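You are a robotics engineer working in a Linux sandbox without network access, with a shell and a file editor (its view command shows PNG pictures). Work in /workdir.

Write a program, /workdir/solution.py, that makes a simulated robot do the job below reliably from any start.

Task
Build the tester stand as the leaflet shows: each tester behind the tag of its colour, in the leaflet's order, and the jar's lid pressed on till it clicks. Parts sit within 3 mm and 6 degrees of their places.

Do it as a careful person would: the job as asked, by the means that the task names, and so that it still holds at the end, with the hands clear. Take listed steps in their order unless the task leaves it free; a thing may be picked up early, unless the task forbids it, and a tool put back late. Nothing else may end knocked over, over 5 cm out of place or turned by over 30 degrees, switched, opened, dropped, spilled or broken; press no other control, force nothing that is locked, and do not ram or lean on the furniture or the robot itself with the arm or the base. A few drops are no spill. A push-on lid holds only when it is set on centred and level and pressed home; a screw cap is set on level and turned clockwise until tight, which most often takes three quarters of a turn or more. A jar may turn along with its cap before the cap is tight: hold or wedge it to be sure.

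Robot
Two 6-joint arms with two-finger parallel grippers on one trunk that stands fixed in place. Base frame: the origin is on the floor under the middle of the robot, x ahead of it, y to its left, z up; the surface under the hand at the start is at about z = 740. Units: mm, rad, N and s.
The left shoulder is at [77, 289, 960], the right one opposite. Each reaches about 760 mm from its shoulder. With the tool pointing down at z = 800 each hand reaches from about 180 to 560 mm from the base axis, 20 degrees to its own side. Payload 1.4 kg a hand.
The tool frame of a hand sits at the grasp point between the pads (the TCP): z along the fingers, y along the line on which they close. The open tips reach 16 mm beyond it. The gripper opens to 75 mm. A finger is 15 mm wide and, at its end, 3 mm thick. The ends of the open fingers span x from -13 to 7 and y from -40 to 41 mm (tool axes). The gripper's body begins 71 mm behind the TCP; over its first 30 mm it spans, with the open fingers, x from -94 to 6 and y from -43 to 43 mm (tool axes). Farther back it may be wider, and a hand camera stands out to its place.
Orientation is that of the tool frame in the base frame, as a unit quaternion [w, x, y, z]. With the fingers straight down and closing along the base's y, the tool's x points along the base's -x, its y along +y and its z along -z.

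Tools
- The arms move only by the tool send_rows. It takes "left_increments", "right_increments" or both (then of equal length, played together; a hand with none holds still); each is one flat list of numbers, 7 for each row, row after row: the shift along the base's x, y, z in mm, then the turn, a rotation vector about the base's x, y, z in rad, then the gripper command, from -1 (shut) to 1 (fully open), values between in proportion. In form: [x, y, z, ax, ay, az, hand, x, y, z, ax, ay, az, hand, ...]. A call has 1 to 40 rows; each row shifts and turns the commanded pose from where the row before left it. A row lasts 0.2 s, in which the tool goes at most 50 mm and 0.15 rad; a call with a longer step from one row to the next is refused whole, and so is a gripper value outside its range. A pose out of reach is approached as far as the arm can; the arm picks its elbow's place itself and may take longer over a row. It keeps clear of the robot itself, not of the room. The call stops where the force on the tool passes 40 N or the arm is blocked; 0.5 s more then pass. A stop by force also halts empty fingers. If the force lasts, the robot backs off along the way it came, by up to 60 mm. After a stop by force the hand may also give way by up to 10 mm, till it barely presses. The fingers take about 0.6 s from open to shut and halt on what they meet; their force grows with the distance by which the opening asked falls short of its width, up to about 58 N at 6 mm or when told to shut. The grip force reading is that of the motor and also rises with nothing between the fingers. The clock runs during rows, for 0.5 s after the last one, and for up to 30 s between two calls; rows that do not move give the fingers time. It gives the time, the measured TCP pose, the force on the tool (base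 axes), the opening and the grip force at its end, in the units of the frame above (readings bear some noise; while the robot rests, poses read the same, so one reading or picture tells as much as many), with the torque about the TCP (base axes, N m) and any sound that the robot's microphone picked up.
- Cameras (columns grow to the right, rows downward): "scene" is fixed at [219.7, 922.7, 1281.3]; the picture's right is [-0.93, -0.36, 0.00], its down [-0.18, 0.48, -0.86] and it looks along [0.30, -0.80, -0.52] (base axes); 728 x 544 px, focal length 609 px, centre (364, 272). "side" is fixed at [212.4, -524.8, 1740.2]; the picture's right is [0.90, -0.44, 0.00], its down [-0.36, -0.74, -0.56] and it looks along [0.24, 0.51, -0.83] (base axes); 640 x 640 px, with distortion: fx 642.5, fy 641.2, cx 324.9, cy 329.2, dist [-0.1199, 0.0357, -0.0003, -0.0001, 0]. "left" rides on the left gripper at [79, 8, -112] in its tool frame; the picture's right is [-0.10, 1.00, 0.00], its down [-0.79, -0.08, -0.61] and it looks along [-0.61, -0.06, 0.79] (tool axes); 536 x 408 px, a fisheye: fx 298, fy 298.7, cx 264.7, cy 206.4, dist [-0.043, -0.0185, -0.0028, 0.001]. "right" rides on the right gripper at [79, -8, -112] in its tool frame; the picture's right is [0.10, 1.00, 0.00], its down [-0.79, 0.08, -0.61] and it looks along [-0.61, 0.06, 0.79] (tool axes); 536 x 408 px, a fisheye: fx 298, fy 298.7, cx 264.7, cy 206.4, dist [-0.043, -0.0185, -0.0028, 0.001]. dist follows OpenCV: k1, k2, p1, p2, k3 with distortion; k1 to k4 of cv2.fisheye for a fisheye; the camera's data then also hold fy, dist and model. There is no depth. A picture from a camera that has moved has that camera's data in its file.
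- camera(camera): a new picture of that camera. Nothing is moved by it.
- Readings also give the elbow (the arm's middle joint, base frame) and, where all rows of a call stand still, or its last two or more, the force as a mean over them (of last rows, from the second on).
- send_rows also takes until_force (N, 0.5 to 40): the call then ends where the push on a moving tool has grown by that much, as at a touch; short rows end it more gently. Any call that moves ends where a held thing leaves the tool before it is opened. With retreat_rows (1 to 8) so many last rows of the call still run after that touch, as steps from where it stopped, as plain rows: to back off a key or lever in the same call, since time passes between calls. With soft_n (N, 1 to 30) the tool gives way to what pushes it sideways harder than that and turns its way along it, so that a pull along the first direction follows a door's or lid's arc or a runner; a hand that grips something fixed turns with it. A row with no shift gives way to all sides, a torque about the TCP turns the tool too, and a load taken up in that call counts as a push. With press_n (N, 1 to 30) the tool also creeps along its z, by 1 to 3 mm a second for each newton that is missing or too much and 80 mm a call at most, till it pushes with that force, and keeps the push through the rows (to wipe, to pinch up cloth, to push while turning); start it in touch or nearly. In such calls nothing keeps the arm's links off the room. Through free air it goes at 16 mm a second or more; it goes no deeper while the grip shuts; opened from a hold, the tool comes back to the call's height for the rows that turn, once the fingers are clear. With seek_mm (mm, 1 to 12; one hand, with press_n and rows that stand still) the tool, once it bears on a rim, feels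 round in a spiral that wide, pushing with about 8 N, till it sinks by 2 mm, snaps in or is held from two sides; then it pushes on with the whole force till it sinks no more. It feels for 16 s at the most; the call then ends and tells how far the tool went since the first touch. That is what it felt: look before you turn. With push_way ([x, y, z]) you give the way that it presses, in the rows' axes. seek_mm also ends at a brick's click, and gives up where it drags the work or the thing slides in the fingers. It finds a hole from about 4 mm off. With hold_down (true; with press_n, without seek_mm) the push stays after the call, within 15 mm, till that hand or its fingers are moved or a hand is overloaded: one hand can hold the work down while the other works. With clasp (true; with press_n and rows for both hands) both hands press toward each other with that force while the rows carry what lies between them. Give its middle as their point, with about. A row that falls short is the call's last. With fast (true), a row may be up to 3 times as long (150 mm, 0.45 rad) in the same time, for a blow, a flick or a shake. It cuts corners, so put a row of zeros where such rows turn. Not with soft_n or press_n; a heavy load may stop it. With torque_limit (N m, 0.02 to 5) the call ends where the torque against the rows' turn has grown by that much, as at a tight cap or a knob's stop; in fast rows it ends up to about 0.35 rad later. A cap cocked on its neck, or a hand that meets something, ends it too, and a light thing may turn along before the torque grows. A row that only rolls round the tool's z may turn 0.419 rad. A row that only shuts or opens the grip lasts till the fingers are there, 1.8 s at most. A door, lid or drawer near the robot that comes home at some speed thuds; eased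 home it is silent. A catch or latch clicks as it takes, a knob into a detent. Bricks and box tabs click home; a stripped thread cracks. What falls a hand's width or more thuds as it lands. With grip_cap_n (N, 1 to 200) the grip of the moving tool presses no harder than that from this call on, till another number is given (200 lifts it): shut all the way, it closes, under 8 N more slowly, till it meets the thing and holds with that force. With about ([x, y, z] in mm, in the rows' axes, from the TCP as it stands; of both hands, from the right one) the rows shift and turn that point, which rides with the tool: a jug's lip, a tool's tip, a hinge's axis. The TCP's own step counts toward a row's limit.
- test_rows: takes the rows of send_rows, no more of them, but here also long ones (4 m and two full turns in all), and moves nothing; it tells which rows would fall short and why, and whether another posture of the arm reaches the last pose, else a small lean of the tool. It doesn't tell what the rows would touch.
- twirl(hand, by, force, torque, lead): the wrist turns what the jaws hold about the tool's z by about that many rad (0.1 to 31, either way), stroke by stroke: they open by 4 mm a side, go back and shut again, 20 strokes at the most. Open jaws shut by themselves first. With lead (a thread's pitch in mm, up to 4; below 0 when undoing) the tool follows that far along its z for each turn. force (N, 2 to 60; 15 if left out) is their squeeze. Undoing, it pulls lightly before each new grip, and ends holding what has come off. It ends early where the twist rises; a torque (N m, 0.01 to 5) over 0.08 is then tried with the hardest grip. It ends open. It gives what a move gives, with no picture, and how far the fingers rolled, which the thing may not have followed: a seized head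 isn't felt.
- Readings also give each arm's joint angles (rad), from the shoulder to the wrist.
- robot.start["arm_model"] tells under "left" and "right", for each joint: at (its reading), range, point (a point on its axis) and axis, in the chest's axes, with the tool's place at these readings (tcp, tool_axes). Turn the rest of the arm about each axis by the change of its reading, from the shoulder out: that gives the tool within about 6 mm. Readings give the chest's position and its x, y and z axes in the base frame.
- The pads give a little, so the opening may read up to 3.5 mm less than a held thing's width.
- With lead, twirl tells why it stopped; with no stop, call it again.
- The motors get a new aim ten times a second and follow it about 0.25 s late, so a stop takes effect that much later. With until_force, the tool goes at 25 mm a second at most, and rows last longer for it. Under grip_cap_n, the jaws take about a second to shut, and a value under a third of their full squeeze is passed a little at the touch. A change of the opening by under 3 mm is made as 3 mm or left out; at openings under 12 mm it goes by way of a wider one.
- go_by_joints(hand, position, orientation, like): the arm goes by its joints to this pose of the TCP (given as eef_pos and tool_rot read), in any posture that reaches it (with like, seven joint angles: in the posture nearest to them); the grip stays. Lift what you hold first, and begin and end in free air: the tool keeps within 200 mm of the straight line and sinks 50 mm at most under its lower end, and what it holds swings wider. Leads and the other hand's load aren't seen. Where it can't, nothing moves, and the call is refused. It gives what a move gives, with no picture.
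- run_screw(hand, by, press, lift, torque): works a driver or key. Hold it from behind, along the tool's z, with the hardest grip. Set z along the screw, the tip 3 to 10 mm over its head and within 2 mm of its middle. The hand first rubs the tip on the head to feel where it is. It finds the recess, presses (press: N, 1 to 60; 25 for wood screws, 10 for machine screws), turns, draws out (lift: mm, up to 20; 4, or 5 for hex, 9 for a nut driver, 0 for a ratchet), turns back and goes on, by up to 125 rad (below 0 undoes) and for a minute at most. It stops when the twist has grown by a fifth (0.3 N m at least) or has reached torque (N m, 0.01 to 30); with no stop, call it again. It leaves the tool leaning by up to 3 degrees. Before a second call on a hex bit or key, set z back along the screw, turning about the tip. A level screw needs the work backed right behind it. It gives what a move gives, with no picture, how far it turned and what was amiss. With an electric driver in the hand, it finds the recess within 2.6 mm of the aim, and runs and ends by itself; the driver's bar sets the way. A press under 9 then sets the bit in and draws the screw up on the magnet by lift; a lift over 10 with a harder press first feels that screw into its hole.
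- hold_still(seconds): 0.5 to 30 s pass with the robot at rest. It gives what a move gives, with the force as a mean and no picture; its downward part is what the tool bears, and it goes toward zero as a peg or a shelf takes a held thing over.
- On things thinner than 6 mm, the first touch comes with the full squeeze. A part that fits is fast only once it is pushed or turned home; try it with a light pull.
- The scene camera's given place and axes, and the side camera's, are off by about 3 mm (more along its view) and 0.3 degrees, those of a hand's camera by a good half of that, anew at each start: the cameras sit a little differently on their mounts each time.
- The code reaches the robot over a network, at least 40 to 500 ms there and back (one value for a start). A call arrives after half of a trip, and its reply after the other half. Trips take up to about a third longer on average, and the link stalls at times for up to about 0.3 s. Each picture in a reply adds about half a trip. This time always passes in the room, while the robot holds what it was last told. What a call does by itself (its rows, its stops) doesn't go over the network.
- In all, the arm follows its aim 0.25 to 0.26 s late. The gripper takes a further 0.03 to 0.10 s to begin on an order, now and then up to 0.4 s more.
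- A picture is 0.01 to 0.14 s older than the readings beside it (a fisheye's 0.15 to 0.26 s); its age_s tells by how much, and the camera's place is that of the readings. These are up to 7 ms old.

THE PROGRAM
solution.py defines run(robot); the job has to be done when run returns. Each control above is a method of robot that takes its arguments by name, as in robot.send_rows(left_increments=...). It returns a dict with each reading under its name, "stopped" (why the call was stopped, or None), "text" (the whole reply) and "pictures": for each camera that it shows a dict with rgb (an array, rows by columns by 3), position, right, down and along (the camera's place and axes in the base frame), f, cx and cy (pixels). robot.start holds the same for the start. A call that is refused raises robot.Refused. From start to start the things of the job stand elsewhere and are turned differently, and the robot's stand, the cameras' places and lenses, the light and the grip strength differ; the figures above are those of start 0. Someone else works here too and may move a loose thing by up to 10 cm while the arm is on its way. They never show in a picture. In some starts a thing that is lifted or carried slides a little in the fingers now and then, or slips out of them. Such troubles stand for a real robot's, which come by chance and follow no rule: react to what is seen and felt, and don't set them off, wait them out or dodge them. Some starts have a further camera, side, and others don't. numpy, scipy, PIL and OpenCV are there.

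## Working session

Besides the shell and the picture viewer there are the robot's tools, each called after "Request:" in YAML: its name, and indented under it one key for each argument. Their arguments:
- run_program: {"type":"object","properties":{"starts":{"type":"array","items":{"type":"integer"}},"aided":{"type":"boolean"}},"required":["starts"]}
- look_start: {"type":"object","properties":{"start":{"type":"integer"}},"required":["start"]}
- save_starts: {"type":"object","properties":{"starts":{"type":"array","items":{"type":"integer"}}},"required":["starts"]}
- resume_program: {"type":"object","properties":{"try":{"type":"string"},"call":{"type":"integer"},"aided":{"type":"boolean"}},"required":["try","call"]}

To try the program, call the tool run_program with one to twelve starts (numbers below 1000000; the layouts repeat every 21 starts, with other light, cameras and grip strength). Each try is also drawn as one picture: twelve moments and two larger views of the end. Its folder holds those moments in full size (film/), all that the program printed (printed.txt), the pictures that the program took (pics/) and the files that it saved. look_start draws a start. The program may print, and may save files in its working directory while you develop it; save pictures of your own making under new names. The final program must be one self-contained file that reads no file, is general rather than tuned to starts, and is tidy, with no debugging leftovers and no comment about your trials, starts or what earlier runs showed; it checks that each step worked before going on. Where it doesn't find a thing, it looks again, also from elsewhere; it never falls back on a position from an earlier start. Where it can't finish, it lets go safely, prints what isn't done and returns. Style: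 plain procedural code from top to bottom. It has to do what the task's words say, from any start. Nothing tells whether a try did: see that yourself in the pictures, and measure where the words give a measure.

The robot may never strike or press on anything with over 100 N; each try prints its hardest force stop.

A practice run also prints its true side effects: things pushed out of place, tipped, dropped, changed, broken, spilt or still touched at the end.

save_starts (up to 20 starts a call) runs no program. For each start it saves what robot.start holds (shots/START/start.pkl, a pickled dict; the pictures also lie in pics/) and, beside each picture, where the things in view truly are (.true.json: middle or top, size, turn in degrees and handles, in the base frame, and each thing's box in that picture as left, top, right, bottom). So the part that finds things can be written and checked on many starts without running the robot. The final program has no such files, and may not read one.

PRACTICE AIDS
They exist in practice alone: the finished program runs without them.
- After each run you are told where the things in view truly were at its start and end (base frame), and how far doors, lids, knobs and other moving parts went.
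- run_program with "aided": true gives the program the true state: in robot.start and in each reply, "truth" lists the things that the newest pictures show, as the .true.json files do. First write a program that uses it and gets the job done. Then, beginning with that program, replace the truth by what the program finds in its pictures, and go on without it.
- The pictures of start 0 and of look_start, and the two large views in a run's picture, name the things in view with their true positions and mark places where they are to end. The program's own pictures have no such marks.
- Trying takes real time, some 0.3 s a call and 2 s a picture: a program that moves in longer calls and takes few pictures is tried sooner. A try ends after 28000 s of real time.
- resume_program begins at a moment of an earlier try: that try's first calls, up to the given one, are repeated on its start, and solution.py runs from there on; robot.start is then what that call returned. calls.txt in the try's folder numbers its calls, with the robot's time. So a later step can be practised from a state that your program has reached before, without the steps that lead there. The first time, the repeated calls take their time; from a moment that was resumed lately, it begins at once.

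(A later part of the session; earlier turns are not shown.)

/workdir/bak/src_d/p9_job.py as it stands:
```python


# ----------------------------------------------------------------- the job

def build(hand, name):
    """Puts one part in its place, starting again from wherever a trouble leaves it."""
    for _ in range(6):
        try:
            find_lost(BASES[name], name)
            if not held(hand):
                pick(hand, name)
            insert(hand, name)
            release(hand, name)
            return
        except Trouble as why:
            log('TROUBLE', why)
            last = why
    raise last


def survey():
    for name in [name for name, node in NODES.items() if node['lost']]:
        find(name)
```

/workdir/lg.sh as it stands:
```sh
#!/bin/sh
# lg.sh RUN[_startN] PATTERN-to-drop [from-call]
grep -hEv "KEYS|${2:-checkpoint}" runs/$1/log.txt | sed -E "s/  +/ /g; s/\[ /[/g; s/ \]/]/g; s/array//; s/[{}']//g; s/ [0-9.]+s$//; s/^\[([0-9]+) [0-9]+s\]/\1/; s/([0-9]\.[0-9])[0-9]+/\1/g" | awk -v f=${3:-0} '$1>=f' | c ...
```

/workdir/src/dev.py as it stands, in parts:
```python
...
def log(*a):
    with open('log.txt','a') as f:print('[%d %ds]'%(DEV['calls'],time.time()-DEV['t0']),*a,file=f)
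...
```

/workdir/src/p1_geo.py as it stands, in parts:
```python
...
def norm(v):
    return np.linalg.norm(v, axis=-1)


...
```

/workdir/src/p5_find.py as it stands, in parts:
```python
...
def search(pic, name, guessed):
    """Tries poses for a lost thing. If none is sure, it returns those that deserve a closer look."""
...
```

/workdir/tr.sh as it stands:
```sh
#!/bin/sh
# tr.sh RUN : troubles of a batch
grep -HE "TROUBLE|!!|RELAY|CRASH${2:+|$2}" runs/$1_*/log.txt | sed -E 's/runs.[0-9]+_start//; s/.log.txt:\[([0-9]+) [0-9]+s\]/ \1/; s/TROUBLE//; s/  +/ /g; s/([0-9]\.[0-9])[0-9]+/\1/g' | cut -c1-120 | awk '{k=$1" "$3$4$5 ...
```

```bash
cd /workdir && cat src/p8_drag.py src/p9_job.py src/dev.py
```

```text
# ----------------------------------------------- bringing the plinth in reach
# The plinth is too heavy to lift. A hand pinches the wall beside a slot and
# slides it; value iteration over x, y and yaw chooses the strokes.

GRID_LOW, GRID_STEP, GRID_SIZE = np.array([245, -130, -180.0]), np.array([15, 15, 10.0]), (27, 32, 36)
HANDLES = [np.array([x, y, 26.5]) for x in (-107.1, 107.1) for y in (-18, 76)]
STAGES = (25, 50, 75, 100, 125, 150)
FRICTION = dict(force=15.5, radius=135.0)


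def cell(states):
    index = np.round((states - GRID_LOW) / GRID_STEP).astype(int)
    return np.ravel_multi_index(index.T, GRID_SIZE, ('clip', 'clip', 'wrap'))


def turned(states, x, y):
    """The points at x and y on plinths that stand at x, y and yaw."""
    c, s = np.cos(np.radians(states[:, 2])), np.sin(np.radians(states[:, 2]))
    return states[:, :2] + np.c_[c * x - s * y, s * x + c * y]


def crowding(states):
    """What it costs for the plinth to come near other things or the table's edge."""
    field = floor_map([apply(where(name), NODES[name]['shape']['skin']) for name in things()
                       if name != 'plinth' and NODES[name]['parent'] is None])
    room = np.full(len(states), 60.0)
    for f, side in itertools.product(np.linspace(-1, 1, 15), (-1, 1)):
        for x, y in ((115 * f, 95 * side), (115 * side, 95 * f)):
            room = np.minimum(room, room_at(field, turned(states, x, y)))
    return (np.maximum(48 - room, 0) / 26) ** 3


def misplacement(states):
    """What it costs for the plinth to be off the spot between the trays where both hands reach it."""
    y = np.clip(np.mean([where(tray)[1, 3] for tray in STOCK]) - 10, 30, 145)
    off = np.c_[states[:, :2] - (412 - y / 9, y), wrap(states[:, 2] + 45)]
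    return ((off / (15, 35, 11)) ** 4).sum(1)


def plinth_state():
    return np.array([[*where('plinth')[:2, 3], yaw_of(where('plinth'))]])


def can_pinch(states, handle):
    """A rough test of reach, for each hand and each way round."""
    at, answers = turned(states, *handle[:2]), []
    for hand, flip in itertools.product(HANDS, (90, -90)):
        out, heading = at - ARM[hand]['base'][:2], np.radians(states[:, 2] + flip)
        way = np.c_[np.cos(heading), np.sin(heading)]
        ahead = (way * unit(out)).sum(1)
        wrist = np.where(ahead > 0.3, -50, 45)[:, None] * way
        answers.append((ahead > -0.25) & (abs(norm(out + wrist) - 355) < 150)
                       & (at[:, 0] + np.minimum(wrist, -85 * way)[:, 0] > 225))
    return np.array(answers)


def slide(handle, way, length):
    """The plinth's motion, in its own frame, when a handle is drawn along a line.

    Gives x, y and yaw for every 5 mm, and the force that this takes.
    """
    state, course, forces = np.zeros((1, 3)), [], []
    for _ in range(length // 5):
        lever = (turned(state, -handle[1], handle[0]) - state[:, :2])[0] / FRICTION['radius']
        move = np.linalg.solve(np.eye(2) + np.outer(lever, lever), way)
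        state = state + 5 * np.r_[move, np.degrees(lever @ move / FRICTION['radius'])]
        course.append(state[0])
        forces.append(FRICTION['force'] * move / np.sqrt(move @ way))
    return np.array(course), np.array(forces)


STROKES = [(k, np.array([np.cos(a), np.sin(a)]), length) for k in range(len(HANDLES))
           for a in np.radians(range(0, 360, 20)) for length in STAGES]


def stroke_ends(states):
    """For each stroke, its handle and the states in which it ends."""
    for k, way, length in STROKES:
        if length == STAGES[0]:
            course = slide(HANDLES[k], way, STAGES[-1])[0]
        x, y, yaw = course[length // 5 - 1]
        yield k, length, np.c_[turned(states, x, y), states[:, 2] + yaw]


def stroke_table(states, crowd, reach):
    """For each stroke from each state: its cost and the cell in which it ends."""
    costs, ends = [], []
    for k, length, end in stroke_ends(states):
        if length == STAGES[0]:
            cost, able = np.ones(len(states)), reach[k][:, cell(states)]
        end = cell(end)
        cost, able = cost + 0.08 + 0.4 * crowd[end], able & reach[k][:, end]
        costs.append(np.where(able.any(0), cost, 1e6).astype(np.float32))
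        ends.append(end.astype(np.int32))
    return np.array(costs), np.array(ends)


def plan_strokes():
    """The strokes that are worth making from where the plinth stands, best first."""
    grid = GRID_LOW + GRID_STEP * np.indices(GRID_SIZE).reshape(3, -1).T
    crowd, reach = crowding(grid), [can_pinch(grid, handle) for handle in HANDLES]
    costs, ends = stroke_table(grid, crowd, reach)
    value = (misplacement(grid) + crowd).astype(np.float32)
    for _ in range(14):
        onward = (costs + value[ends]).min(0)
        value = np.minimum(value, onward)
    costs, ends = stroke_table(plinth_state(), crowd, reach)
    states = np.vstack([plinth_state()] + [end for _, _, end in stroke_ends(plinth_state())])
    staying = misplacement(states) + crowding(states)
    total = costs[:, 0] + np.minimum(onward[ends[:, 0]], staying[1:])
    worth = min(staying[0] - 0.5, total.min() + 10)
    return [STROKES[k] for k in np.argsort(total) if total[k] < worth]


def stroke_poses(handle, way, length):
    """The plinth's poses along a stroke, and the forces on it."""
    W, (course, forces) = where('plinth'), slide(handle, way, length)
    return [W] + [W @ shift(x, y) @ turn(z=yaw) for x, y, yaw in course], forces @ W[:3, :2].T


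def choose_pinch(handle, poses, force):
    """The best hand and grasp for a stroke. The command runs ahead of the hand, and it too needs room."""
    options, items = [], obstacles('plinth')
    for hand, heading, tilt in itertools.product(HANDS, (90, -90), (0, 15, 30, 40)):
        grasp = pose(handle) @ pointing(heading, tilt)
        worst = min(merit(hand, W @ grasp, 21, items) for W in poses[::5])
        if worst > 1:
            q = solve(hand, poses[-1] @ grasp)[0]
            balls = arm_balls(hand, q + spring(hand, q, force), 16)
            worst = min(worst, 5 + gap(balls[balls[:, 2] > TABLE + 60], FURNITURE))
        options.append((worst - tilt / 30, worst, hand, grasp))
    return max(options, key=lambda option: option[0])[1:]


def drag(hand, grasp, poses, forces):
    grip(hand, 'plinth', grasp, 21, 16)
    squeeze(hand)
    moved = where(hand) @ inv(poses[0] @ grasp)
    path = joint_path(hand, [moved @ W @ grasp for W in poses[:1] * 3 + poses[2::2] + poses[-1:] * 3])
    forces = [0.4 * forces[0], 0.8 * forces[0], forces[0], *forces[1::2], 0.8 * forces[-1], 0.4 * forces[-1], 0 * UP]
    hang('plinth', hand)
    drive(hand, path, [spring(hand, q, force) for q, force in zip(path, forces)])
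    set_fingers(hand, 0)
    W = where('plinth')
    put('plinth', None, shift(*W[:2, 3], TABLE) @ turn(z=yaw_of(W)), on_surface(8, 5))
    let_go(hand, 21)
    expect(hand, 'plinth')
    start, goal, end = ((W @ grasp)[:3, 3] for W in (poses[0], poses[-1], where('plinth')))
    FRICTION['force'] = np.clip(FRICTION['force'] + 0.1 * (goal - end) @ unit(goal - start), 11, 22)
    log('friction', FRICTION['force'])


def stroke():
    """Makes the best stroke that a hand can reach; returns whether there was one."""
    for k, way, length in plan_strokes():
        poses, forces = stroke_poses(HANDLES[k], way, length)
        worst, hand, grasp = choose_pinch(HANDLES[k], poses, forces[-1])
        if worst > 1:
            log('STROKE', hand, k, length, six(poses[0])[[0, 1, 5]], six(poses[-1])[[0, 1, 5]])
            park(other(hand))
            drag(hand, grasp, poses, forces)
            return True
    return False


def bring_plinth():
    for _ in range(20):
        try:
            find_lost('plinth')
            if not stroke():
                break
        except Trouble as why:
            log('TROUBLE', why)
    find_lost('plinth')
    if misplacement(plinth_state())[0] > 100:
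        raise Trouble('the plinth could not be brought within reach')


# ----------------------------------------------------------------- the job

def put_aside(holder, hand):
    """Sets down what one hand holds, where a hand can take it again."""
    name = held(holder)
    set_down(holder, name, choose_place(holder, hand, name, [inv(NODES[name]['T'])])[1])


def build(hand, name):
    """Puts one part in its place, starting again from wherever a trouble leaves it."""
    for attempt in range(8):
        find_lost(BASES[name], name)
        try:
            if held(other(hand)):
                put_aside(other(hand), hand)
            if not held(hand):
                take(hand, name, min(attempt, 3))
            insert(hand, name)
            release(hand, name)
            return
        except Trouble as why:
            log('TROUBLE', why)
            last = why
    raise last


def survey():
    for name in [name for name, node in NODES.items() if node['lost']]:
        find(name)


def inspect():
    """Looks over the finished stand, and puts right the loose parts that have left their places."""
    points = apply(where('plinth'), list(itertools.product((-84, 0, 84), (-40, 45), (40, 100))))
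    for hand in HANDS:
        watch(hand, points, stay=0)
    unsteady_frame(2)
    pics = [look(hand) for hand in HANDS]
    for name, hand, _, _ in build_order():
        if kind_of(name) in ('tag', 'tester', 'cup'):
            seen = max(fit(pic, [name]) for pic in pics)
            log('inspect', name, round(seen, 2))
            if seen < 0.5 and not sits(hand, name):
                build(hand, name)


def withdraw():
    """Sets down whatever is still held and takes the hands clear."""
    for hand in HANDS:
        try:
            if held(hand):
                put_aside(hand, hand)
            park(hand)
        except Trouble as why:
            print(f'The {hand} hand could not be taken clear: {why}.')


def run(robot):
    connect(robot)
    declare_things()
    left_to_do = ['plinth', *BASES, 'last check']
    try:
        survey()
        bring_plinth()
        left_to_do.remove('plinth')
        for name, hand, _, _ in build_order():
            build(hand, name)
            left_to_do.remove(name)
        inspect()
        print('The tester stand is built.')
    except (Trouble, robot.Refused) as why:
        print(f'Stopped, as {why}. Not done: {", ".join(left_to_do)}.')
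    withdraw()


# ---------------------------------------------------------------- dev only
import pickle,time,os,json
np.set_printoptions(precision=2,suppress=True,linewidth=200)
DEV=dict(calls=0,pics=0,t0=time.time())
class Link:
    def __init__(s,robot): s.r=robot;s.start=robot.start;s.Refused=robot.Refused
    def __getattr__(s,k):
        def f(**kw):
            DEV['calls']+=1;r=getattr(s.r,k)(**kw)
            if 'truth' in r:DEV['truth']=r['truth']
            if k!='camera' and (r.get('stopped') or 'short' in r['text']):log('!!',r['stopped'],[l for l in r['text'].split('\n') if 'short' in l])
            if k!='camera':[log('KEY',x,r[x]) for x in r if not any(w in x for w in('left','right','chest')) and x not in('t','stopped','text','pictures','truth','stops so far')]
            if k=='camera' and 'heard' in r:log('SOUND',r['heard'])
            return r
        return f
def log(*a):
    with open('log.txt','a') as f:print('[%d %ds]'%(DEV['calls'],time.time()-DEV['t0']),*a,file=f)
def overlay(pic,names=None,k=1.5):
    it=scenery();s=edge_samples(pic,names or things(),it);d,q=find_edges(pic,s,2)
    im=cv2.resize(pic['rgb'][...,::-1],None,fx=k,fy=k,interpolation=cv2.INTER_CUBIC);im=np.clip(im*1.2,0,255).astype(np.uint8)
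    for u,dd,qq in zip(s['pixel'],d,q):
        cv2.circle(im,tuple(np.round(((u+.5)*k-.5)*16).astype(int)),10,(0,255,0) if qq>0 and abs(dd)<1 else (0,0,255),-1,cv2.LINE_AA,4)
    return np.ascontiguousarray(im[::-1,::-1]) if pic.get('model')=='fisheye' else im
def state():
    return dict(nodes={n:{k:v for k,v in d.items() if k!='shape'} for n,d in NODES.items()},cov=BELIEF['cov'],arm=ARM,robot={k:v for k,v in ROBOT.items() if k not in('link','reply')},calls=DEV['calls'])
def load_state(st):
    NODES.clear();ARM.clear()
    for n,d in st['nodes'].items():NODES[n]=dict({'socket':d['parent'] is not None and n.split()[0] not in('step','cup','jar','lid'),**d},shape=SHAPES.get(n if n in SHAPES else n.split()[0]))
    BELIEF['cov']=st['cov'];[put('mount '+h,None,st['arm'][h]['chest'],spread(.1,.1,.1,.01,.01,.01)) for h in HANDS if 'mount '+h not in NODES];ARM.update(st['arm']);[a.setdefault('bracket',a.get('mount')) for a in ARM.values()];ROBOT.update(st['robot']);DEV['calls']=st['calls']
def checkpoint(tag):
    pickle.dump(state(),open('ck_%s.pkl'%tag.replace(' ','_'),'wb'));log('== checkpoint',tag,'call',DEV['calls'])
_look=look
def look(camera,*wanted,**kw):
    before=pickle.dumps(state());t=time.process_time();pic=_look(camera,*wanted,**kw)
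    pickle.dump(dict(before=pickle.loads(before),after=state(),pic={k:v for k,v in pic.items() if isinstance(k,str)},wanted=wanted,truth=DEV.get('truth')),open('look_%04d.pkl'%DEV['calls'],'wb'))
    log('look',camera,{str(k):round(float(v),2) for k,v in pic['share'].items()},'%.1fs'%(time.process_time()-t))
    return pic
def six(T): return np.r_[T[:3,3],np.degrees(rotvec(T[:3,:3]))]
def from_truth(tr):
    P=lambda t:shift(*t['centre'][:2],t['foot_top_z'][0])@turn(z=t['yaw'])
    g=lambda n:[P(t) for t in tr if n in t['name']]
    declare_things()
    for n,T in (('plinth',g('plinth')[0]),('left tray',g('name board')[0]@shift(z=-8)),('right tray',g('red tester')[0]@shift(z=-8))):
        put(n,None,T,on_surface(1,1));NODES[n]['lost']=False
    for n,T in zip(('step 1','step 2'),sorted(g('wooden'),key=lambda T:T[0,3])):
        par='left tray' if T[2,3]>743 else None;put(n,par,inv(where(par))@T,on_surface(1,1));NODES[n]['lost']=False
def true_error(name):
    tr=DEV.get('truth') or [];P=lambda t:shift(*t['centre'][:2],t['foot_top_z'][0])@turn(z=t['yaw'])
    pl=[P(t) for t in tr if 'plinth' in t['name']]
    if not pl:return None
    c=[(norm(np.array(t['centre'])[:2]-where(name)[:2,3])+abs(t['foot_top_z'][0]-where(name)[2,3]),k) for k,t in enumerate(tr) if all(w in t['name'] or w.isdigit() for w in name.split())]
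    if not c:return None
    t=tr[min(c)[1]];return six(inv(pl[0]@inv(where('plinth'))@ideal_seat(name))@P(t))[[0,1,2,5]],t['tilt']
_send=send
def send(hand,commands,grips=None,**kw):
    a=ARM[hand];q0=a['read'].copy();r=_send(hand,commands,grips,**kw)
    with open('sends.pkl','ab') as f:pickle.dump(dict(call=DEV['calls'],hand=hand,q0=q0,cmd=np.array(commands),q1=a['read'].copy(),held=held(hand),by=sys._getframe(2).f_code.co_name,force=ROBOT['reply'][hand+'_contact_force']),f)
    return r
import sys
def resume(robot,path):
    ROBOT['link']=Link(robot);load_state(pickle.load(open('/workdir/runs/'+path,'rb')));ROBOT['reply']=robot.start
def report():
    tr=DEV['start truth'] or [];P=lambda t:shift(*t['centre'][:2],t['foot_top_z'][0])@turn(z=t['yaw'])
    o=[]
    for n,key,T in (('plinth','plinth',np.eye(4)),('left tray','name board',shift(z=8)),('right tray','red tester',shift(z=8)),('step 1','wooden',np.eye(4)),('step 2','wooden',np.eye(4))):
        c=[apart(where(n)@T,P(t)) for t in tr if key in t['name']]
        o.append(n[:2]+(' %d/%d'%min(c) if c and not NODES[n]['lost'] else ' --'))
    for n in ('cup','jar','lid'):o.append('%s %s %s'%(n,(NODES[n]['parent'] or 'T')[0],'--' if NODES[n]['lost'] else NODES[n]['T'][:2,3].round().astype(int).tolist()))
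    log('FOUND',' | '.join(o))
_build,_survey,_bring,_run=build,survey,bring_plinth,run
def build(hand,name):_build(hand,name);checkpoint(name)
def survey():_survey();report();checkpoint('found')
def bring_plinth():_bring();checkpoint('dragged')
def run(robot):
    DEV['start truth']=robot.start.get('truth')
    try:_run(Link(robot));log('END')
    except Exception:
        import traceback;log('CRASH',traceback.format_exc());print('crash')
def go_on(robot,path,first):
    resume(robot,path);names=list(BASES)
    try:
        for name,hand,_,_ in build_order()[names.index(first):]:build(hand,name)
        inspect();print('built')
    except Trouble as e:log('GAVE UP',e);print('gave up',e)
    withdraw()
```

```bash
cd /workdir && ./tr.sh 029 "tight" | head -90
```

```text
17 28 !! None ["right hand out of reach, approached as far as the arm can: row 15 (row 15: the arm would meet the robot'
17 79 tight route left -4.1
18 17 the plinth is not where it was
18 526 the fingers missed the tester blue
19 104 tight route left -4.6
19 178 the step 2 is not where it was
19 215 the board is not where it was
20 75 tight route left -11.0
21 91 tight route left -3.9
21 155 !! stopped in row 7 (left hand): the held thing left the tool; the commanded pose is now the measured one []
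21 155 the step 1 slipped out of the fingers
21 200 !! stopped in row 1 (left hand): the held thing left the tool; the commanded pose is now the measured one []
21 200 the step 2 slipped out of the fingers
21 201 RELAY left [517.2 385.1 740.0 -0.0 -0.0 -86.3] [320.6 518.6 740. 0. 0. 70. ]
21 204 the step 2 is not where it was
21 205 RELAY left [517.2 385.1 740.0 -0.0 -0.0 -86.4 ] [320.6 518.6 740. 0. 0. 70. ]
21 207 the step 2 is not where it was
21 208 RELAY left [517.2 385.1 740.1 -0.1 -0.1 -86.4 ] [320.6 518.6 740. 0. 0. 70. ]
21 210 the step 2 is not where it was
21 211 RELAY left [517.2 385.1 740.1 -0.1 -0.1 -86.4 ] [320.6 518.6 740. 0. 0. 70. ]
21 214 the step 2 is not where it was
21 215 RELAY left [517.2 385.0 740.1 -0.1 -0.1 -86.4 ] [320.6 518.6 740. 0. 0. 70. ]
21 217 the step 2 is not where it was
21 218 RELAY left [517.1 385.0 740.1 -0.2 -0.2 -86.4] [320.6 518.6 740. 0. 0. 70. ]
21 220 the step 2 is not where it was
21 221 RELAY left [517.1 385.0 740.2 -0.2 -0.2 -86.5] [320.6 518.6 740. 0. 0. 70. ]
21 224 the step 2 is not where it was
22 108 tight route left -5.5
22 275 the board does not go in
24 21 the plinth is not where it was
24 83 tight route left -4.7
25 107 tight route left -2.4
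25 588 tight route left -1.3
26 102 tight route left -7.6
4 14 the plinth is not where it was
4 110 tight route left -1.5
4 138 !! stopped in row 6 (left hand): the held thing left the tool; the commanded pose is now the measured one []
4 138 the side 2 slipped out of the fingers
4 165 tight route left -100.0
4 165 the left hand has no free way
4 165 tight route left -100.0
4 165 the left hand has no free way
4 165 tight route left -100.0
4 165 the left hand has no free way
4 165 tight route left -100.0
4 165 the left hand has no free way
4 165 tight route left -100.0
4 165 the left hand has no free way
4 165 tight route left -100.0
4 165 the left hand has no free way
4 165 tight route left -100.0
4 165 the left hand has no free way
6 84 tight route left -0.6
6 214 the board does not sit in its place
```

```bash
cd /workdir && ./lg.sh 029_start6 "checkpoint|guess|watch" 170 | head -70
```

```text
170 look left plinth: 1.0, right tray: 0.8, left tray: 0.9, step 2: 0.9
171 look right plinth: 0.8, left tray: 0.9, right tray: 0.8, step 2: 0.8
173 aimed [-0.1 -0.4 -0.1 0.0 0.0 -0.1]
174 pressed [0.0 -0.0 -0.3 -0.0 0.1 0.0] -0.2
176 relaxed [0.4 0.2 0.4 0.0 -0.0 0.0]
179 look right plinth: 0.8, left tray: 0.9, right tray: 0.9, step 2: 0.7
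180 look left plinth: 0.9, right tray: 0.8, left tray: 0.9, step 2: 0.9
180 DONE step 2 [-0.2 0.5 0.0 -0.0 -0.0 0.1] lean -0.0 (([0.4, 0.6 , 0. , 0.]), 0)
180 ease -4.0
180 PICK left board [20. 0. 48.] 0.0
182 look left left tray: 0.7, plinth: 0.8, board: 0.9
185 look left left tray: 0.8, plinth: 0.8, board: 0.9
190 look left left tray: 0.8, plinth: 0.8, board: 0.8
190 relook [-0.3 -2.4 2.4] [1.3 -2.7 4.5]
193 shut [1.1 -1.3 1.4 0.3 -0.1 0.0] 3.6
197 look left plinth: 0.9, right tray: 0.8, left tray: 0.9, board: 0.9
197 inhand [0.0 -1.1 -0.1 -1.3 -0.1 -0.4]
199 look left plinth: 0.8, right tray: 0.8, left tray: 0.9, board: 0.9
200 look right plinth: 0.7, left tray: 0.6, right tray: 0.9, board: 0.1
203 aimed [-1.2 0.9 1.9 0.2 -0.3 -0.1]
204 pressed [2.9 3.1 -0.2 1.0 -0.2 -1.0] 0.3
206 relaxed [2.1 1.8 0.0 1.0 0. -1.4]
209 look right plinth: 0.7, left tray: 0.5, right tray: 0.9, board: 0.1
210 look left plinth: 0.9, right tray: 0.8, left tray: 0.9, board: 0.1
210 DONE board [-0.1 0. -0. -0. -0. -0.] lean 1.0 (([9.0, 6.4, -116. , -5.]), 40)
213 look right plinth: 0.7, left tray: 0.5, right tray: 0.9, board: 0.1
214 look left plinth: 0.7, left tray: 0.8, right tray: 0.9, board: 0.1
214 DONE board [0.6 0. -0. -0. -0. 0.] lean 0.7 (([9.0, 6.4, -116. , -5.]), 40)
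214 TROUBLE the board does not sit in its place
215 look scene plinth: 0.8, left tray: 0.9, right tray: 0.9
217 look left plinth: 0.6, right tray: 0.6
218 look side left tray: 0.8, right tray: 0.8, plinth: 0.6
220 look left plinth: 0.8, left tray: 0.9, right tray: 0.7
222 look left plinth: 0.6, right tray: 0.7
224 look left plinth: 0.3, left tray: 0.9, right tray: 0.9
226 look left left tray: 0.7, plinth: 0.5
228 look left plinth: 0.1, right tray: 0.9, left tray: 0.4
229 look scene plinth: 0.4, left tray: 0.9, right tray: 0.9
230 look side left tray: 0.8, right tray: 0.7, plinth: 0.3
232 look left left tray: 0.8, plinth: 0.3
234 look left left tray: 0.6
236 look left left tray: 0.8
238 look left left tray: 0.8, plinth: 0.3, right tray: 0.7
239 look scene plinth: 0.4, left tray: 0.9, right tray: 0.8
241 look left left tray: 0.8
242 look side right tray: 0.8, plinth: 0.3, left tray: 0.8
244 look left left tray: 0.7, plinth: 0.3, right tray: 0.8
246 look left left tray: 0.8
248 look left left tray: 0.9, plinth: 0.5
250 look left left tray: 0.8, plinth: 0.1, right tray: 0.8
252 look left left tray: 0.7
254 look left left tray: 0.7
255 look scene plinth: 0.4, left tray: 0.9, right tray: 0.8
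256 look side right tray: 0.8, left tray: 0.8, plinth: 0.4
258 look left plinth: 0.3, right tray: 0.9, left tray: 0.8
260 look right plinth: 0.4, right tray: 0.8, left tray: 0.2
262 look left plinth: 0.2, right tray: 0.9, left tray: 0.8
264 look right plinth: 0.3, right tray: 0.8, left tray: 0.2
265 look scene plinth: 0.4, left tray: 0.9, right tray: 0.9
267 look right right tray: 0.6, plinth: 0.9
269 look right right tray: 0.7, plinth: 0.8
270 look side left tray: 0.8, right tray: 0.7, plinth: 0.3
272 look right right tray: 0.8
274 look right right tray: 0.6
276 look right right tray: 0.8, plinth: 0.3, left tray: 0.5
278 look right right tray: 0.7, plinth: 0.3, left tray: 0.2
280 END
```

```bash
cd /workdir && S=420 python tools/vl.py 029_start6 190 197 199 200 209 210 && cat tools/vl.py tools/te.py | head -60
```

```text
# vl.py RUN call[:name[:zoom]] ...  -> viz/v.png ; raw crop beside overlay crop
exec(open('/workdir/tools/lib.py').read())
def getlook(run,call,which='after'):
    d=pickle.load(open(glob.glob(f'/workdir/runs/{run}/look_{int(call):04d}.pkl')[0],'rb'));load_state(d[which]);return d
def crop(pic,name,size=int(os.environ.get("S",420)),zoom=None,names=None):
    C=where(pic['node']);f=NODES[name]['shape'];px=project(pic,apply(inv(C)@where(name),f['skin']));c=(px.min(0)+px.max(0))/2
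    w=zoom or max(50,(px.max(0)-px.min(0)).max()*1.5);k=size/w;o=c-w/2
    M=np.array([[k,0,-k*o[0]],[0,k,-k*o[1]]]);raw=cv2.warpAffine(pic['rgb'][...,::-1],M,(size,size),flags=cv2.INTER_CUBIC)
    raw=(255*(raw/255.)**.8).astype(np.uint8);im=raw.copy()
    s=edge_samples(pic,names or things(),scenery(),2);d,q=find_edges(pic,s,2)
    for u,dd,qq in zip(s['pixel'],d,q):cv2.circle(im,tuple(np.round((u-o)*k*16).astype(int)),16,(0,255,0) if qq>0 and abs(dd)<1 else (0,0,255),-1,cv2.LINE_AA,4)
    if pic.get('model')=='fisheye':raw,im=raw[::-1,::-1],im[::-1,::-1]
    return np.ascontiguousarray(np.vstack([raw,im]))
if __name__=='__main__':
    ims=[]
    for a in sys.argv[2:]:
        a=a.split(':');d=getlook(sys.argv[1],a[0]);name=(a[1] if len(a)>1 and a[1] else d['wanted'][0]).replace('_',' ')
        im=crop(dict(d['pic']),name,zoom=float(a[2]) if len(a)>2 else None);cv2.putText(im,a[0],(4,16),0,.55,(255,255,255));ims.append(im)
    cv2.imwrite('/workdir/viz/v.png',np.hstack(ims))
# te.py RUN name call... : error of the believed pose of a part relative to the plinth (seat's axes), against the truth
exec(open('/workdir/tools/vl.py').read().split("if __name__")[0])
name=sys.argv[2].replace('_',' ')
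for f in sorted(glob.glob(f'/workdir/runs/{sys.argv[1]}/look_*.pkl')):
    c=int(f[-8:-4])
    if not int(sys.argv[3])<=c<=int(sys.argv[4]):continue
    d=getlook(sys.argv[1],c);tr=d['truth'];pl=[t for t in tr if 'plinth' in t['name']];me=[t for t in tr if all(w in t['name'] or w.isdigit() for w in name.split())]
    if not pl or not me:print(c,'-');continue
    P=shift(*pl[0]['centre'][:2],TABLE)@turn(z=pl[0]['yaw']);f=NODES[name]['shape'];mid=apply(inv(where('plinth'))@where(name),(f['low']+f['high'])/2)
    t=min(me,key=lambda t:norm(apply(inv(P),t['centre'])-mid));A=leverage(name)-leverage('plinth');A=np.linalg.inv(twist(where(name)))@A
    print(c,d['pic']['node'][7:],round(d['pic']['share'].get(name,-9),2),'belief-true',(mid-apply(inv(P),t['centre'])).round(1),'sigma',np.sqrt(np.diag(A@BELIEF['cov']@A.T))[:3].round(1),'tilt',t['tilt'],six(inv(seat_of(name))@where(name)).round(1),'base',six(NODES[BASES[name]]['T']@inv(PLACES.get(BASES[name],np.eye(4))))[:3].round(1))
```

View /workdir/viz/v.png

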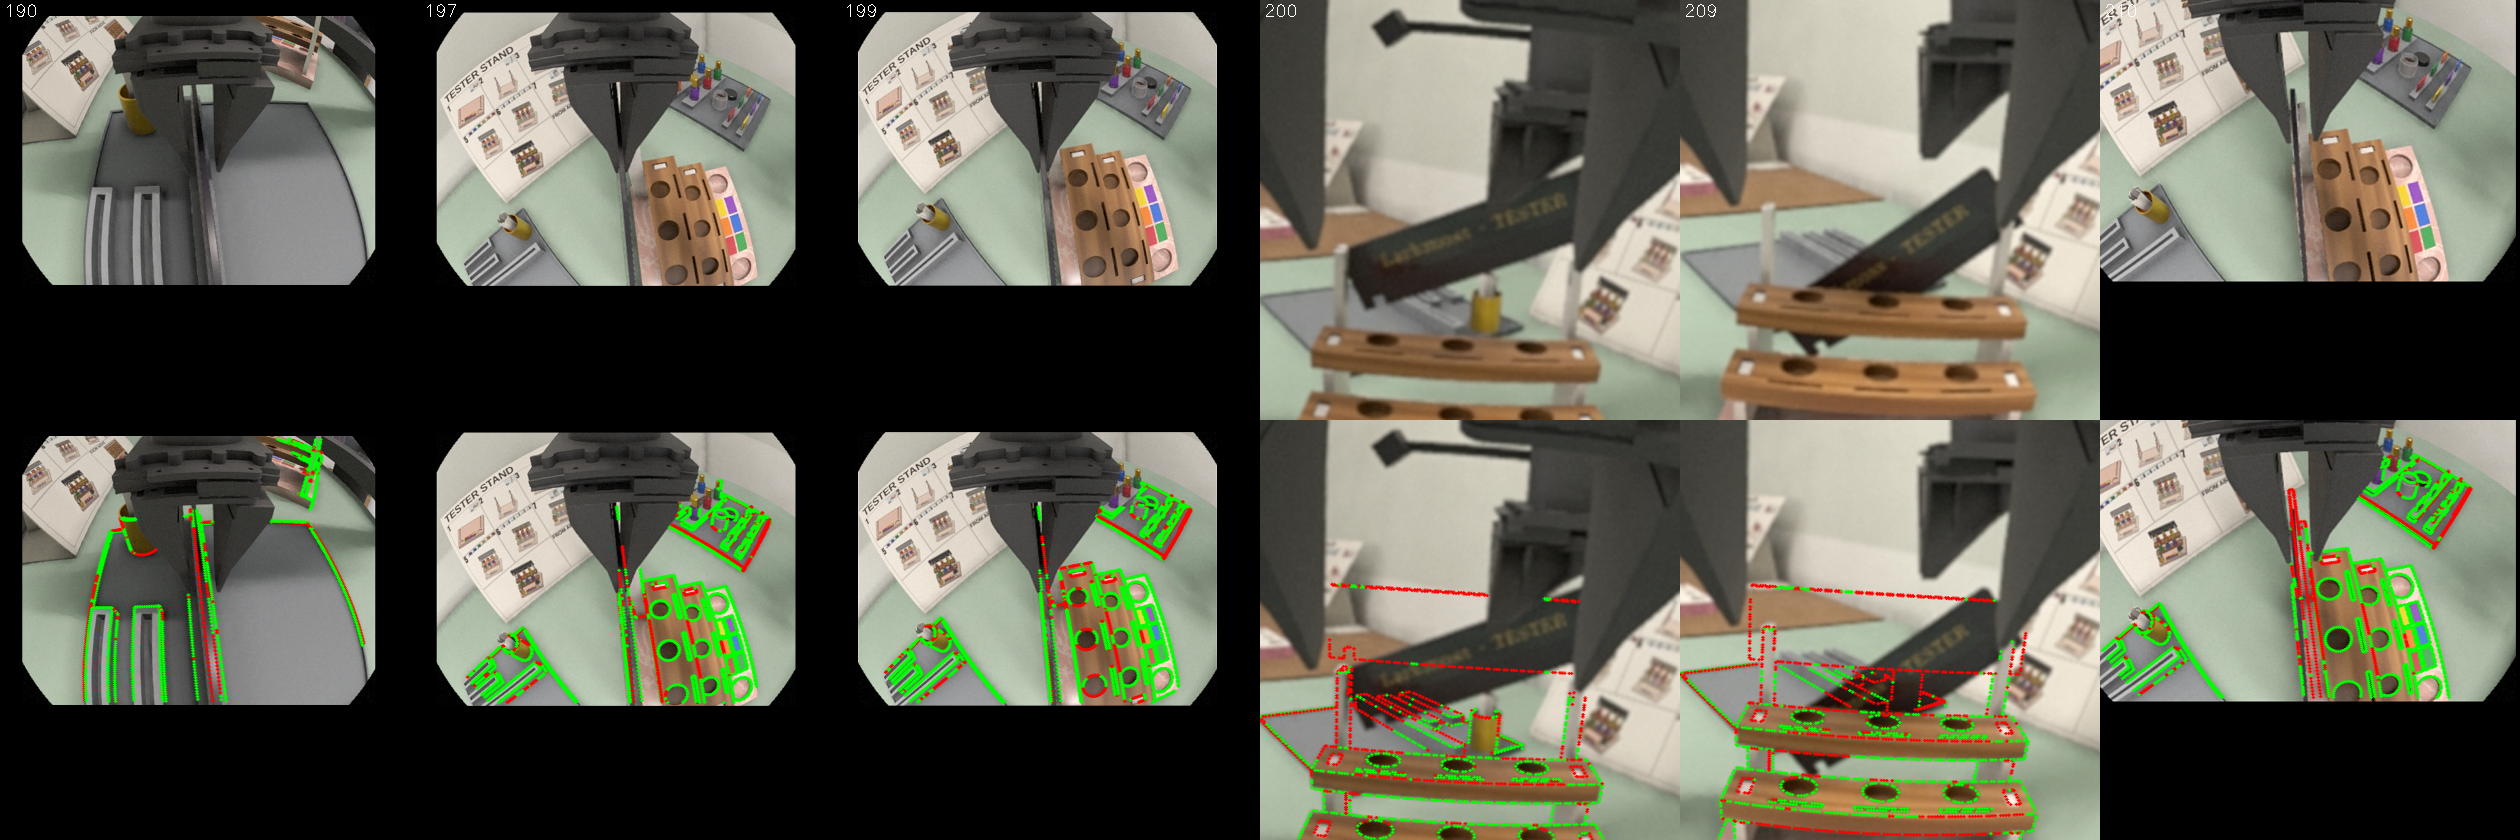

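```bash
cd /workdir && ./lg.sh 029_start4 "checkpoint|guess" 122 | head -24; echo; ./lg.sh 029_start21 "checkpoint" 142 | awk '$1<=208' | grep -v "watch" | head -70; grep -h "KEY" runs/029_start4/log.txt runs/029_start21/log.txt | sort | uniq | head
```

```text
124 look right plinth: 0.9, left tray: 0.9, step 1: 0.9, side 1: 0.8
125 look left right tray: 0.8, plinth: 0.9, side 1: 0.8
125 DONE side 1 [-0.0 0.2 -0.0 -0.0 -0.1 -0.0] lean -0.0 (([1.0, -0.4, 0. , 0.]), 0)
125 ease 9.7
125 PICK left side 2 [0. 50. 108.] 50.0
127 look left left tray: 0.8, side 2: 0.8
130 look left left tray: 0.8, side 2: 0.8
134 look left left tray: 0.8, side 2: 0.9
134 relook [0.5 -1.1 -1.0] [0.7 -1.3 -1.1]
135 shut [-0.4 -0.6 -0.8 0.2 0.2 -0.0] 19.7
137 watch right 0.6 None 0
138 !! stopped in row 6 (left hand): the held thing left the tool; the commanded pose is now the measured one []
138 TROUBLE the side 2 slipped out of the fingers
139 look scene left tray: 0.8, plinth: 0.9, step 1: 0.9, right tray: 0.9
140 look side right tray: 0.7, left tray: 0.7, plinth: 0.7, step 1: 0.5
140 watch left 0.2 [616.6 358.5 896.5 -37.9 145.7 10.1] 2
143 look left left tray: 0.7
143 watch left 0.0 None 0
144 look left left tray: 0.7
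144 watch left -0.1 [655.4 451.1 908.3 -46.8 128.2 19.4] 2
146 look left left tray: 0.6
146 watch left -0.1 [563.3 415.1 858.0 38.0 160.8 -5.0] 2
148 look left left tray: 0.7, plinth: 0.7, right tray: 0.9
148 watch left -0.1 [503.7 533.7 1002.5 -2.1 149.9 0.5] 2

142 look left left tray: 0.9, plinth: 0.9, right tray: 0.8, step 1: 0.8
142 guess step 1 [319. 412. -101.] 0.8 354 496
142 guess step 1 [332. 409. 79.] 0.3 359 496
145 look left left tray: 0.9, plinth: 0.9, right tray: 0.9, step 1: 0.8
150 look left left tray: 0.9, plinth: 0.9, right tray: 0.9, step 1: 0.8
150 relook [0.1 -0.2 0.2] [0.4 -1.3 0.2]
151 shut [0.6 -0.6 0.2 -0.1 0.2 -0.3] 47.6
155 !! stopped in row 7 (left hand): the held thing left the tool; the commanded pose is now the measured one []
155 KEY heard thud
155 TROUBLE the step 1 slipped out of the fingers
156 look scene left tray: 0.9, plinth: 0.9, right tray: 0.8
156 guess step 1 [336. 416. -99.] 0.8 327 327
156 guess step 1 [336. 416. -99.] 0.8 327 327
156 guess step 1 [336. 416. 81.] 0.5 328 328
156 ease 2.8
156 PICK left step 1 [0. 0. 19.] 0.0
158 look left left tray: 1.0, right tray: 0.9, plinth: 0.8, step 1: 0.7
158 guess step 1 [336. 417. -99.] 0.7 299 491
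158 guess step 1 [336. 405. 81.] 0.3 309 479
161 look left left tray: 0.9, plinth: 0.9, right tray: 0.9, step 1: 0.8
166 look left left tray: 0.9, plinth: 0.9, step 1: 0.8
166 relook [-0.6 -0.5 -0.6] [-0.2 -1.2 -0.5]
167 shut [0.1 -1.3 -0.5 0.0 -0.0 0.2] 47.6
171 look left plinth: 0.9, left tray: 0.9, right tray: 0.6, step 1: 0.9
171 inhand [-0.1 -0.1 -0.4 0.2 -0.2 0.1]
173 look left plinth: 0.9, left tray: 0.9, right tray: 0.6, step 1: 0.9
175 look right plinth: 0.9, left tray: 0.9, right tray: 0.9, step 1: 0.9
178 aimed [-0.9 -0.9 -1.4 0.1 0.2 -0.1]
179 pressed [0.3 0.7 -1.0 -0.1 -0.0 0.1] -0.9
181 relaxed [0.7 0.1 -0.3 -0.1 -0.2 0.0]
185 look right plinth: 0.9, left tray: 0.9, right tray: 0.9, step 1: 0.7
186 look left plinth: 0.9, left tray: 0.9, right tray: 0.7, step 1: 0.9
186 DONE step 1 [-0.0 0.7 -0.0 -0.0 0.0 0.0] lean 0.1 (([0.8, 1.2, 0. , -0.]), 0)
186 ease 2.6
186 PICK left step 2 [0. 0. 19.] 15.0
188 look left left tray: 0.9, step 2: 0.7
188 guess step 2 [515. 392. -86.] 0.8 385 487
188 guess step 2 [516. 392. 93.] 0.4 383 484
191 look left left tray: 0.8, step 2: 0.8
196 look left left tray: 0.8, step 2: 0.7
196 relook [-0.8 -0.0 -0.8] [-0.0 -0.7 -0.8]
197 shut [0.4 -0.3 -1.3 -0.3 -0.0 0.1] 47.6
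200 !! stopped in row 1 (left hand): the held thing left the tool; the commanded pose is now the measured one []
200 TROUBLE the step 2 slipped out of the fingers
201 look scene left tray: 0.9, plinth: 0.8, right tray: 0.9
201 guess step 2 [517. 385. -86.] 0.8 209 232
201 guess step 2 [514. 391. -86.] 0.8 264 288
201 guess step 2 [515. 391. 94.] 0.5 257 289
201 guess step 2 [511. 449. -86.] 0.4 314 321
201 guess step 2 [518. 333. -86.] 0.5 220 261
201 guess step 2 [512. 440. 94.] 0.4 304 315
201 guess step 2 [607. 267. -120.] 0.1 34 269
201 guess step 2 [517. 385. -86.] 0.8 208 231
201 guess step 2 [518. 385. 94.] 0.5 199 231
201 ease -18.8
201 RELAY left [517.2 385.1 740.0 -0.0 -0.0 -86.3] [320.6 518.6 740. 0. 0. 70.]
202 PICK left step 2 [0. 0. 19.] 0.0
204 look left left tray: 0.9, plinth: 0.7, step 2: 0.0
204 TROUBLE the step 2 is not where it was
205 look scene left tray: 0.9, plinth: 0.8, right tray: 0.9
205 guess step 2 [517. 385. -86.] 0.8 215 231
205 guess step 2 [517. 385. -86.] 0.8 215 231
205 guess step 2 [518. 385. 94.] 0.5 207 233
205 ease -18.7
205 RELAY left [517.2 385.1 740.0 -0.0 -0.0 -86.4] [320.6 518.6 740. 0. 0. 70.]
205 PICK left step 2 [0. 0. 19.] 0.0
207 look left left tray: 0.8, plinth: 0.6, step 2: 0.0
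207 TROUBLE the step 2 is not where it was
208 look scene left tray: 0.9, plinth: 0.8, right tray: 0.9
208 guess step 2 [517. 385. -86.] 0.8 215 231
[155 483s] KEY heard thud
```

```bash
cd /workdir && sed -n 134,140p runs/029_start4/calls.txt | cut -c1-200; sed -n 150,157p runs/029_start21/calls.txt | cut -c1-200; sed -n 195,202p runs/029_start21/calls.txt | cut -c1-200; cat tools/ts.py; ls runs/029_start4 | grep -v look_ | head -30
```

```text
134 260.9 s camera
135 263.5 s send_rows
136 264.7 s send_rows
137 266.6 s send_rows
138 269.7 s send_rows
139 269.8 s camera
140 274.6 s camera
150 300.1 s camera
151 303.1 s send_rows
152 304.5 s send_rows
153 306.5 s send_rows
154 309.3 s send_rows
155 312.1 s send_rows
156 312.4 s camera
157 318.4 s send_rows
195 382.1 s send_rows
196 382.4 s camera
197 385.4 s send_rows
198 386.8 s send_rows
199 388.8 s send_rows
200 391.0 s send_rows
201 391.2 s camera
202 401.5 s send_rows
# ts.py RUN from to : sends: command minus final reading (mrad) per joint, and move made
import pickle,sys,glob,numpy as np
np.set_printoptions(precision=0,suppress=True,linewidth=200)
f=open(glob.glob(f'/workdir/runs/{sys.argv[1]}/sends.pkl')[0],'rb')
while True:
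    try:d=pickle.load(f)
    except EOFError:break
    if int(sys.argv[2])<=d['call']<=int(sys.argv[3]):print(d['call'],d['hand'][0],d['by'][:7],len(d['cmd']),'moved',(1000*(d['q1']-d['q0'])).round().astype(int),'cmd-read',(1000*(d['cmd'][-1]-d['q1'])).round().astype(int),'F',np.array(d['force']))
calls.txt
ck_dragged.pkl
ck_found.pkl
ck_side_1.pkl
ck_side_1_aim.pkl
film
film.png
log.txt
pics
printed.txt
sends.pkl
solution.py
```

```bash
cd /workdir && grep -l "left the tool" runs/*/log.txt; ls -d runs/02[2-9]_* | sed 's/runs.//' | tr '\n' ' '; echo; cat > tools/slides.py <<'E'
import re,glob,sys,numpy as np
for f in sorted(glob.glob(f'/workdir/runs/{sys.argv[1]}_*/log.txt')):
    o=[];name=None
    for l in open(f):
        m=re.search(r'PICK \w+ (\w+ ?[a-z0-9]*)',l)
        if m:name=m[1]
        m=re.search(r'\[(\d+) .*inhand \[(.*)\]',l)
        if m:
            v=np.array(m[2].split(),float)
            if np.linalg.norm(v[:3])>3.5 or np.linalg.norm(v[3:5])>4.5:o.append(f'{m[1]} {name} {v.round().astype(int).tolist()}')
    print(f.split('/')[-2],'; '.join(o))
E
python tools/slides.py 028; python tools/slides.py 029; cat runs/029_start21/printed.txt | tail -5 | cut -c1-300
```

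```text
runs/028_start4/log.txt
runs/029_start21/log.txt
runs/029_start4/log.txt
022_start0 022_start1 022_start11 022_start12 022_start2 022_start3 022_start4 022_start5 022_start6 022_start7 022_start8 022_start9 023_start3 024_start3 025_start11 026_start11 027_start11 028_start0 028_start11 028_start13 028_start14 028_start15 028_start16 028_start2 028_start3 028_start4 028_start5 028_start6 028_start7 029_start17 029_start18 029_start19 029_start20 029_start21 029_start22 029_start23 029_start24 029_start25 029_start26 029_start4 029_start6 
028_start0 
028_start11 
028_start13 
028_start14 
028_start15 
028_start16 
028_start2 
028_start3 
028_start4 
028_start5 
028_start6 
028_start7 
029_start17 191 board  [0, -4, 0, -4, 0, 0]; 420 tester orange [2, -6, 1, -3, -1, 0]
029_start18 470 tester yellow [0, -5, 0, -3, 1, 0]; 542 tester blue [0, -3, 3, -3, 0, 0]
029_start19 247 board  [1, -4, -1, -4, 0, 0]
029_start20 196 board  [0, -4, 0, -3, 0, 0]; 463 tester yellow [0, -6, 1, -3, 0, 0]; 582 cup  [0, 1, 4, 1, 2, 0]
029_start21 
029_start22 123 side 1 [14, 0, 1, 0, -8, 0]; 235 board  [0, -4, -1, -4, 0, 0]; 559 tester yellow [0, -6, 2, -2, 2, 0]; 678 cup  [4, -1, 4, -2, 0, 0]
029_start23 
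029_start24 458 tester yellow [1, -6, 1, -4, 0, 0]
029_start25 460 tester orange [2, -5, 1, -3, -1, 0]; 487 tester yellow [1, -6, 2, -3, -1, 0]
029_start26 454 tester orange [2, -7, 0, -3, -1, 0]; 651 lid  [2, 0, 3, 0, 0, 0]
029_start4 
029_start6 
Stopped, as the step 2 is not where it was. Not done: step 2, board, tag red, tag orange, tag yellow, tag green, tag blue, tag purple, tester red, tester orange, tester yellow, tester green, tester blue, tester purple, cup, jar, lid, last check.
```

```bash
cd /workdir && S=420 python tools/vl.py 029_start21 188 201:left_tray:200 204 && cp viz/v.png viz/a.png && S=420 python tools/vl.py 029_start4 139:left_tray:200 140:left_tray:220 143:left_tray:600 && python -c "
import cv2,numpy as np
a=cv2.imread('viz/a.png');b=cv2.imread('viz/v.png');cv2.imwrite('viz/v.png',np.hstack([a,b]))"
```

```text
(no output)
```

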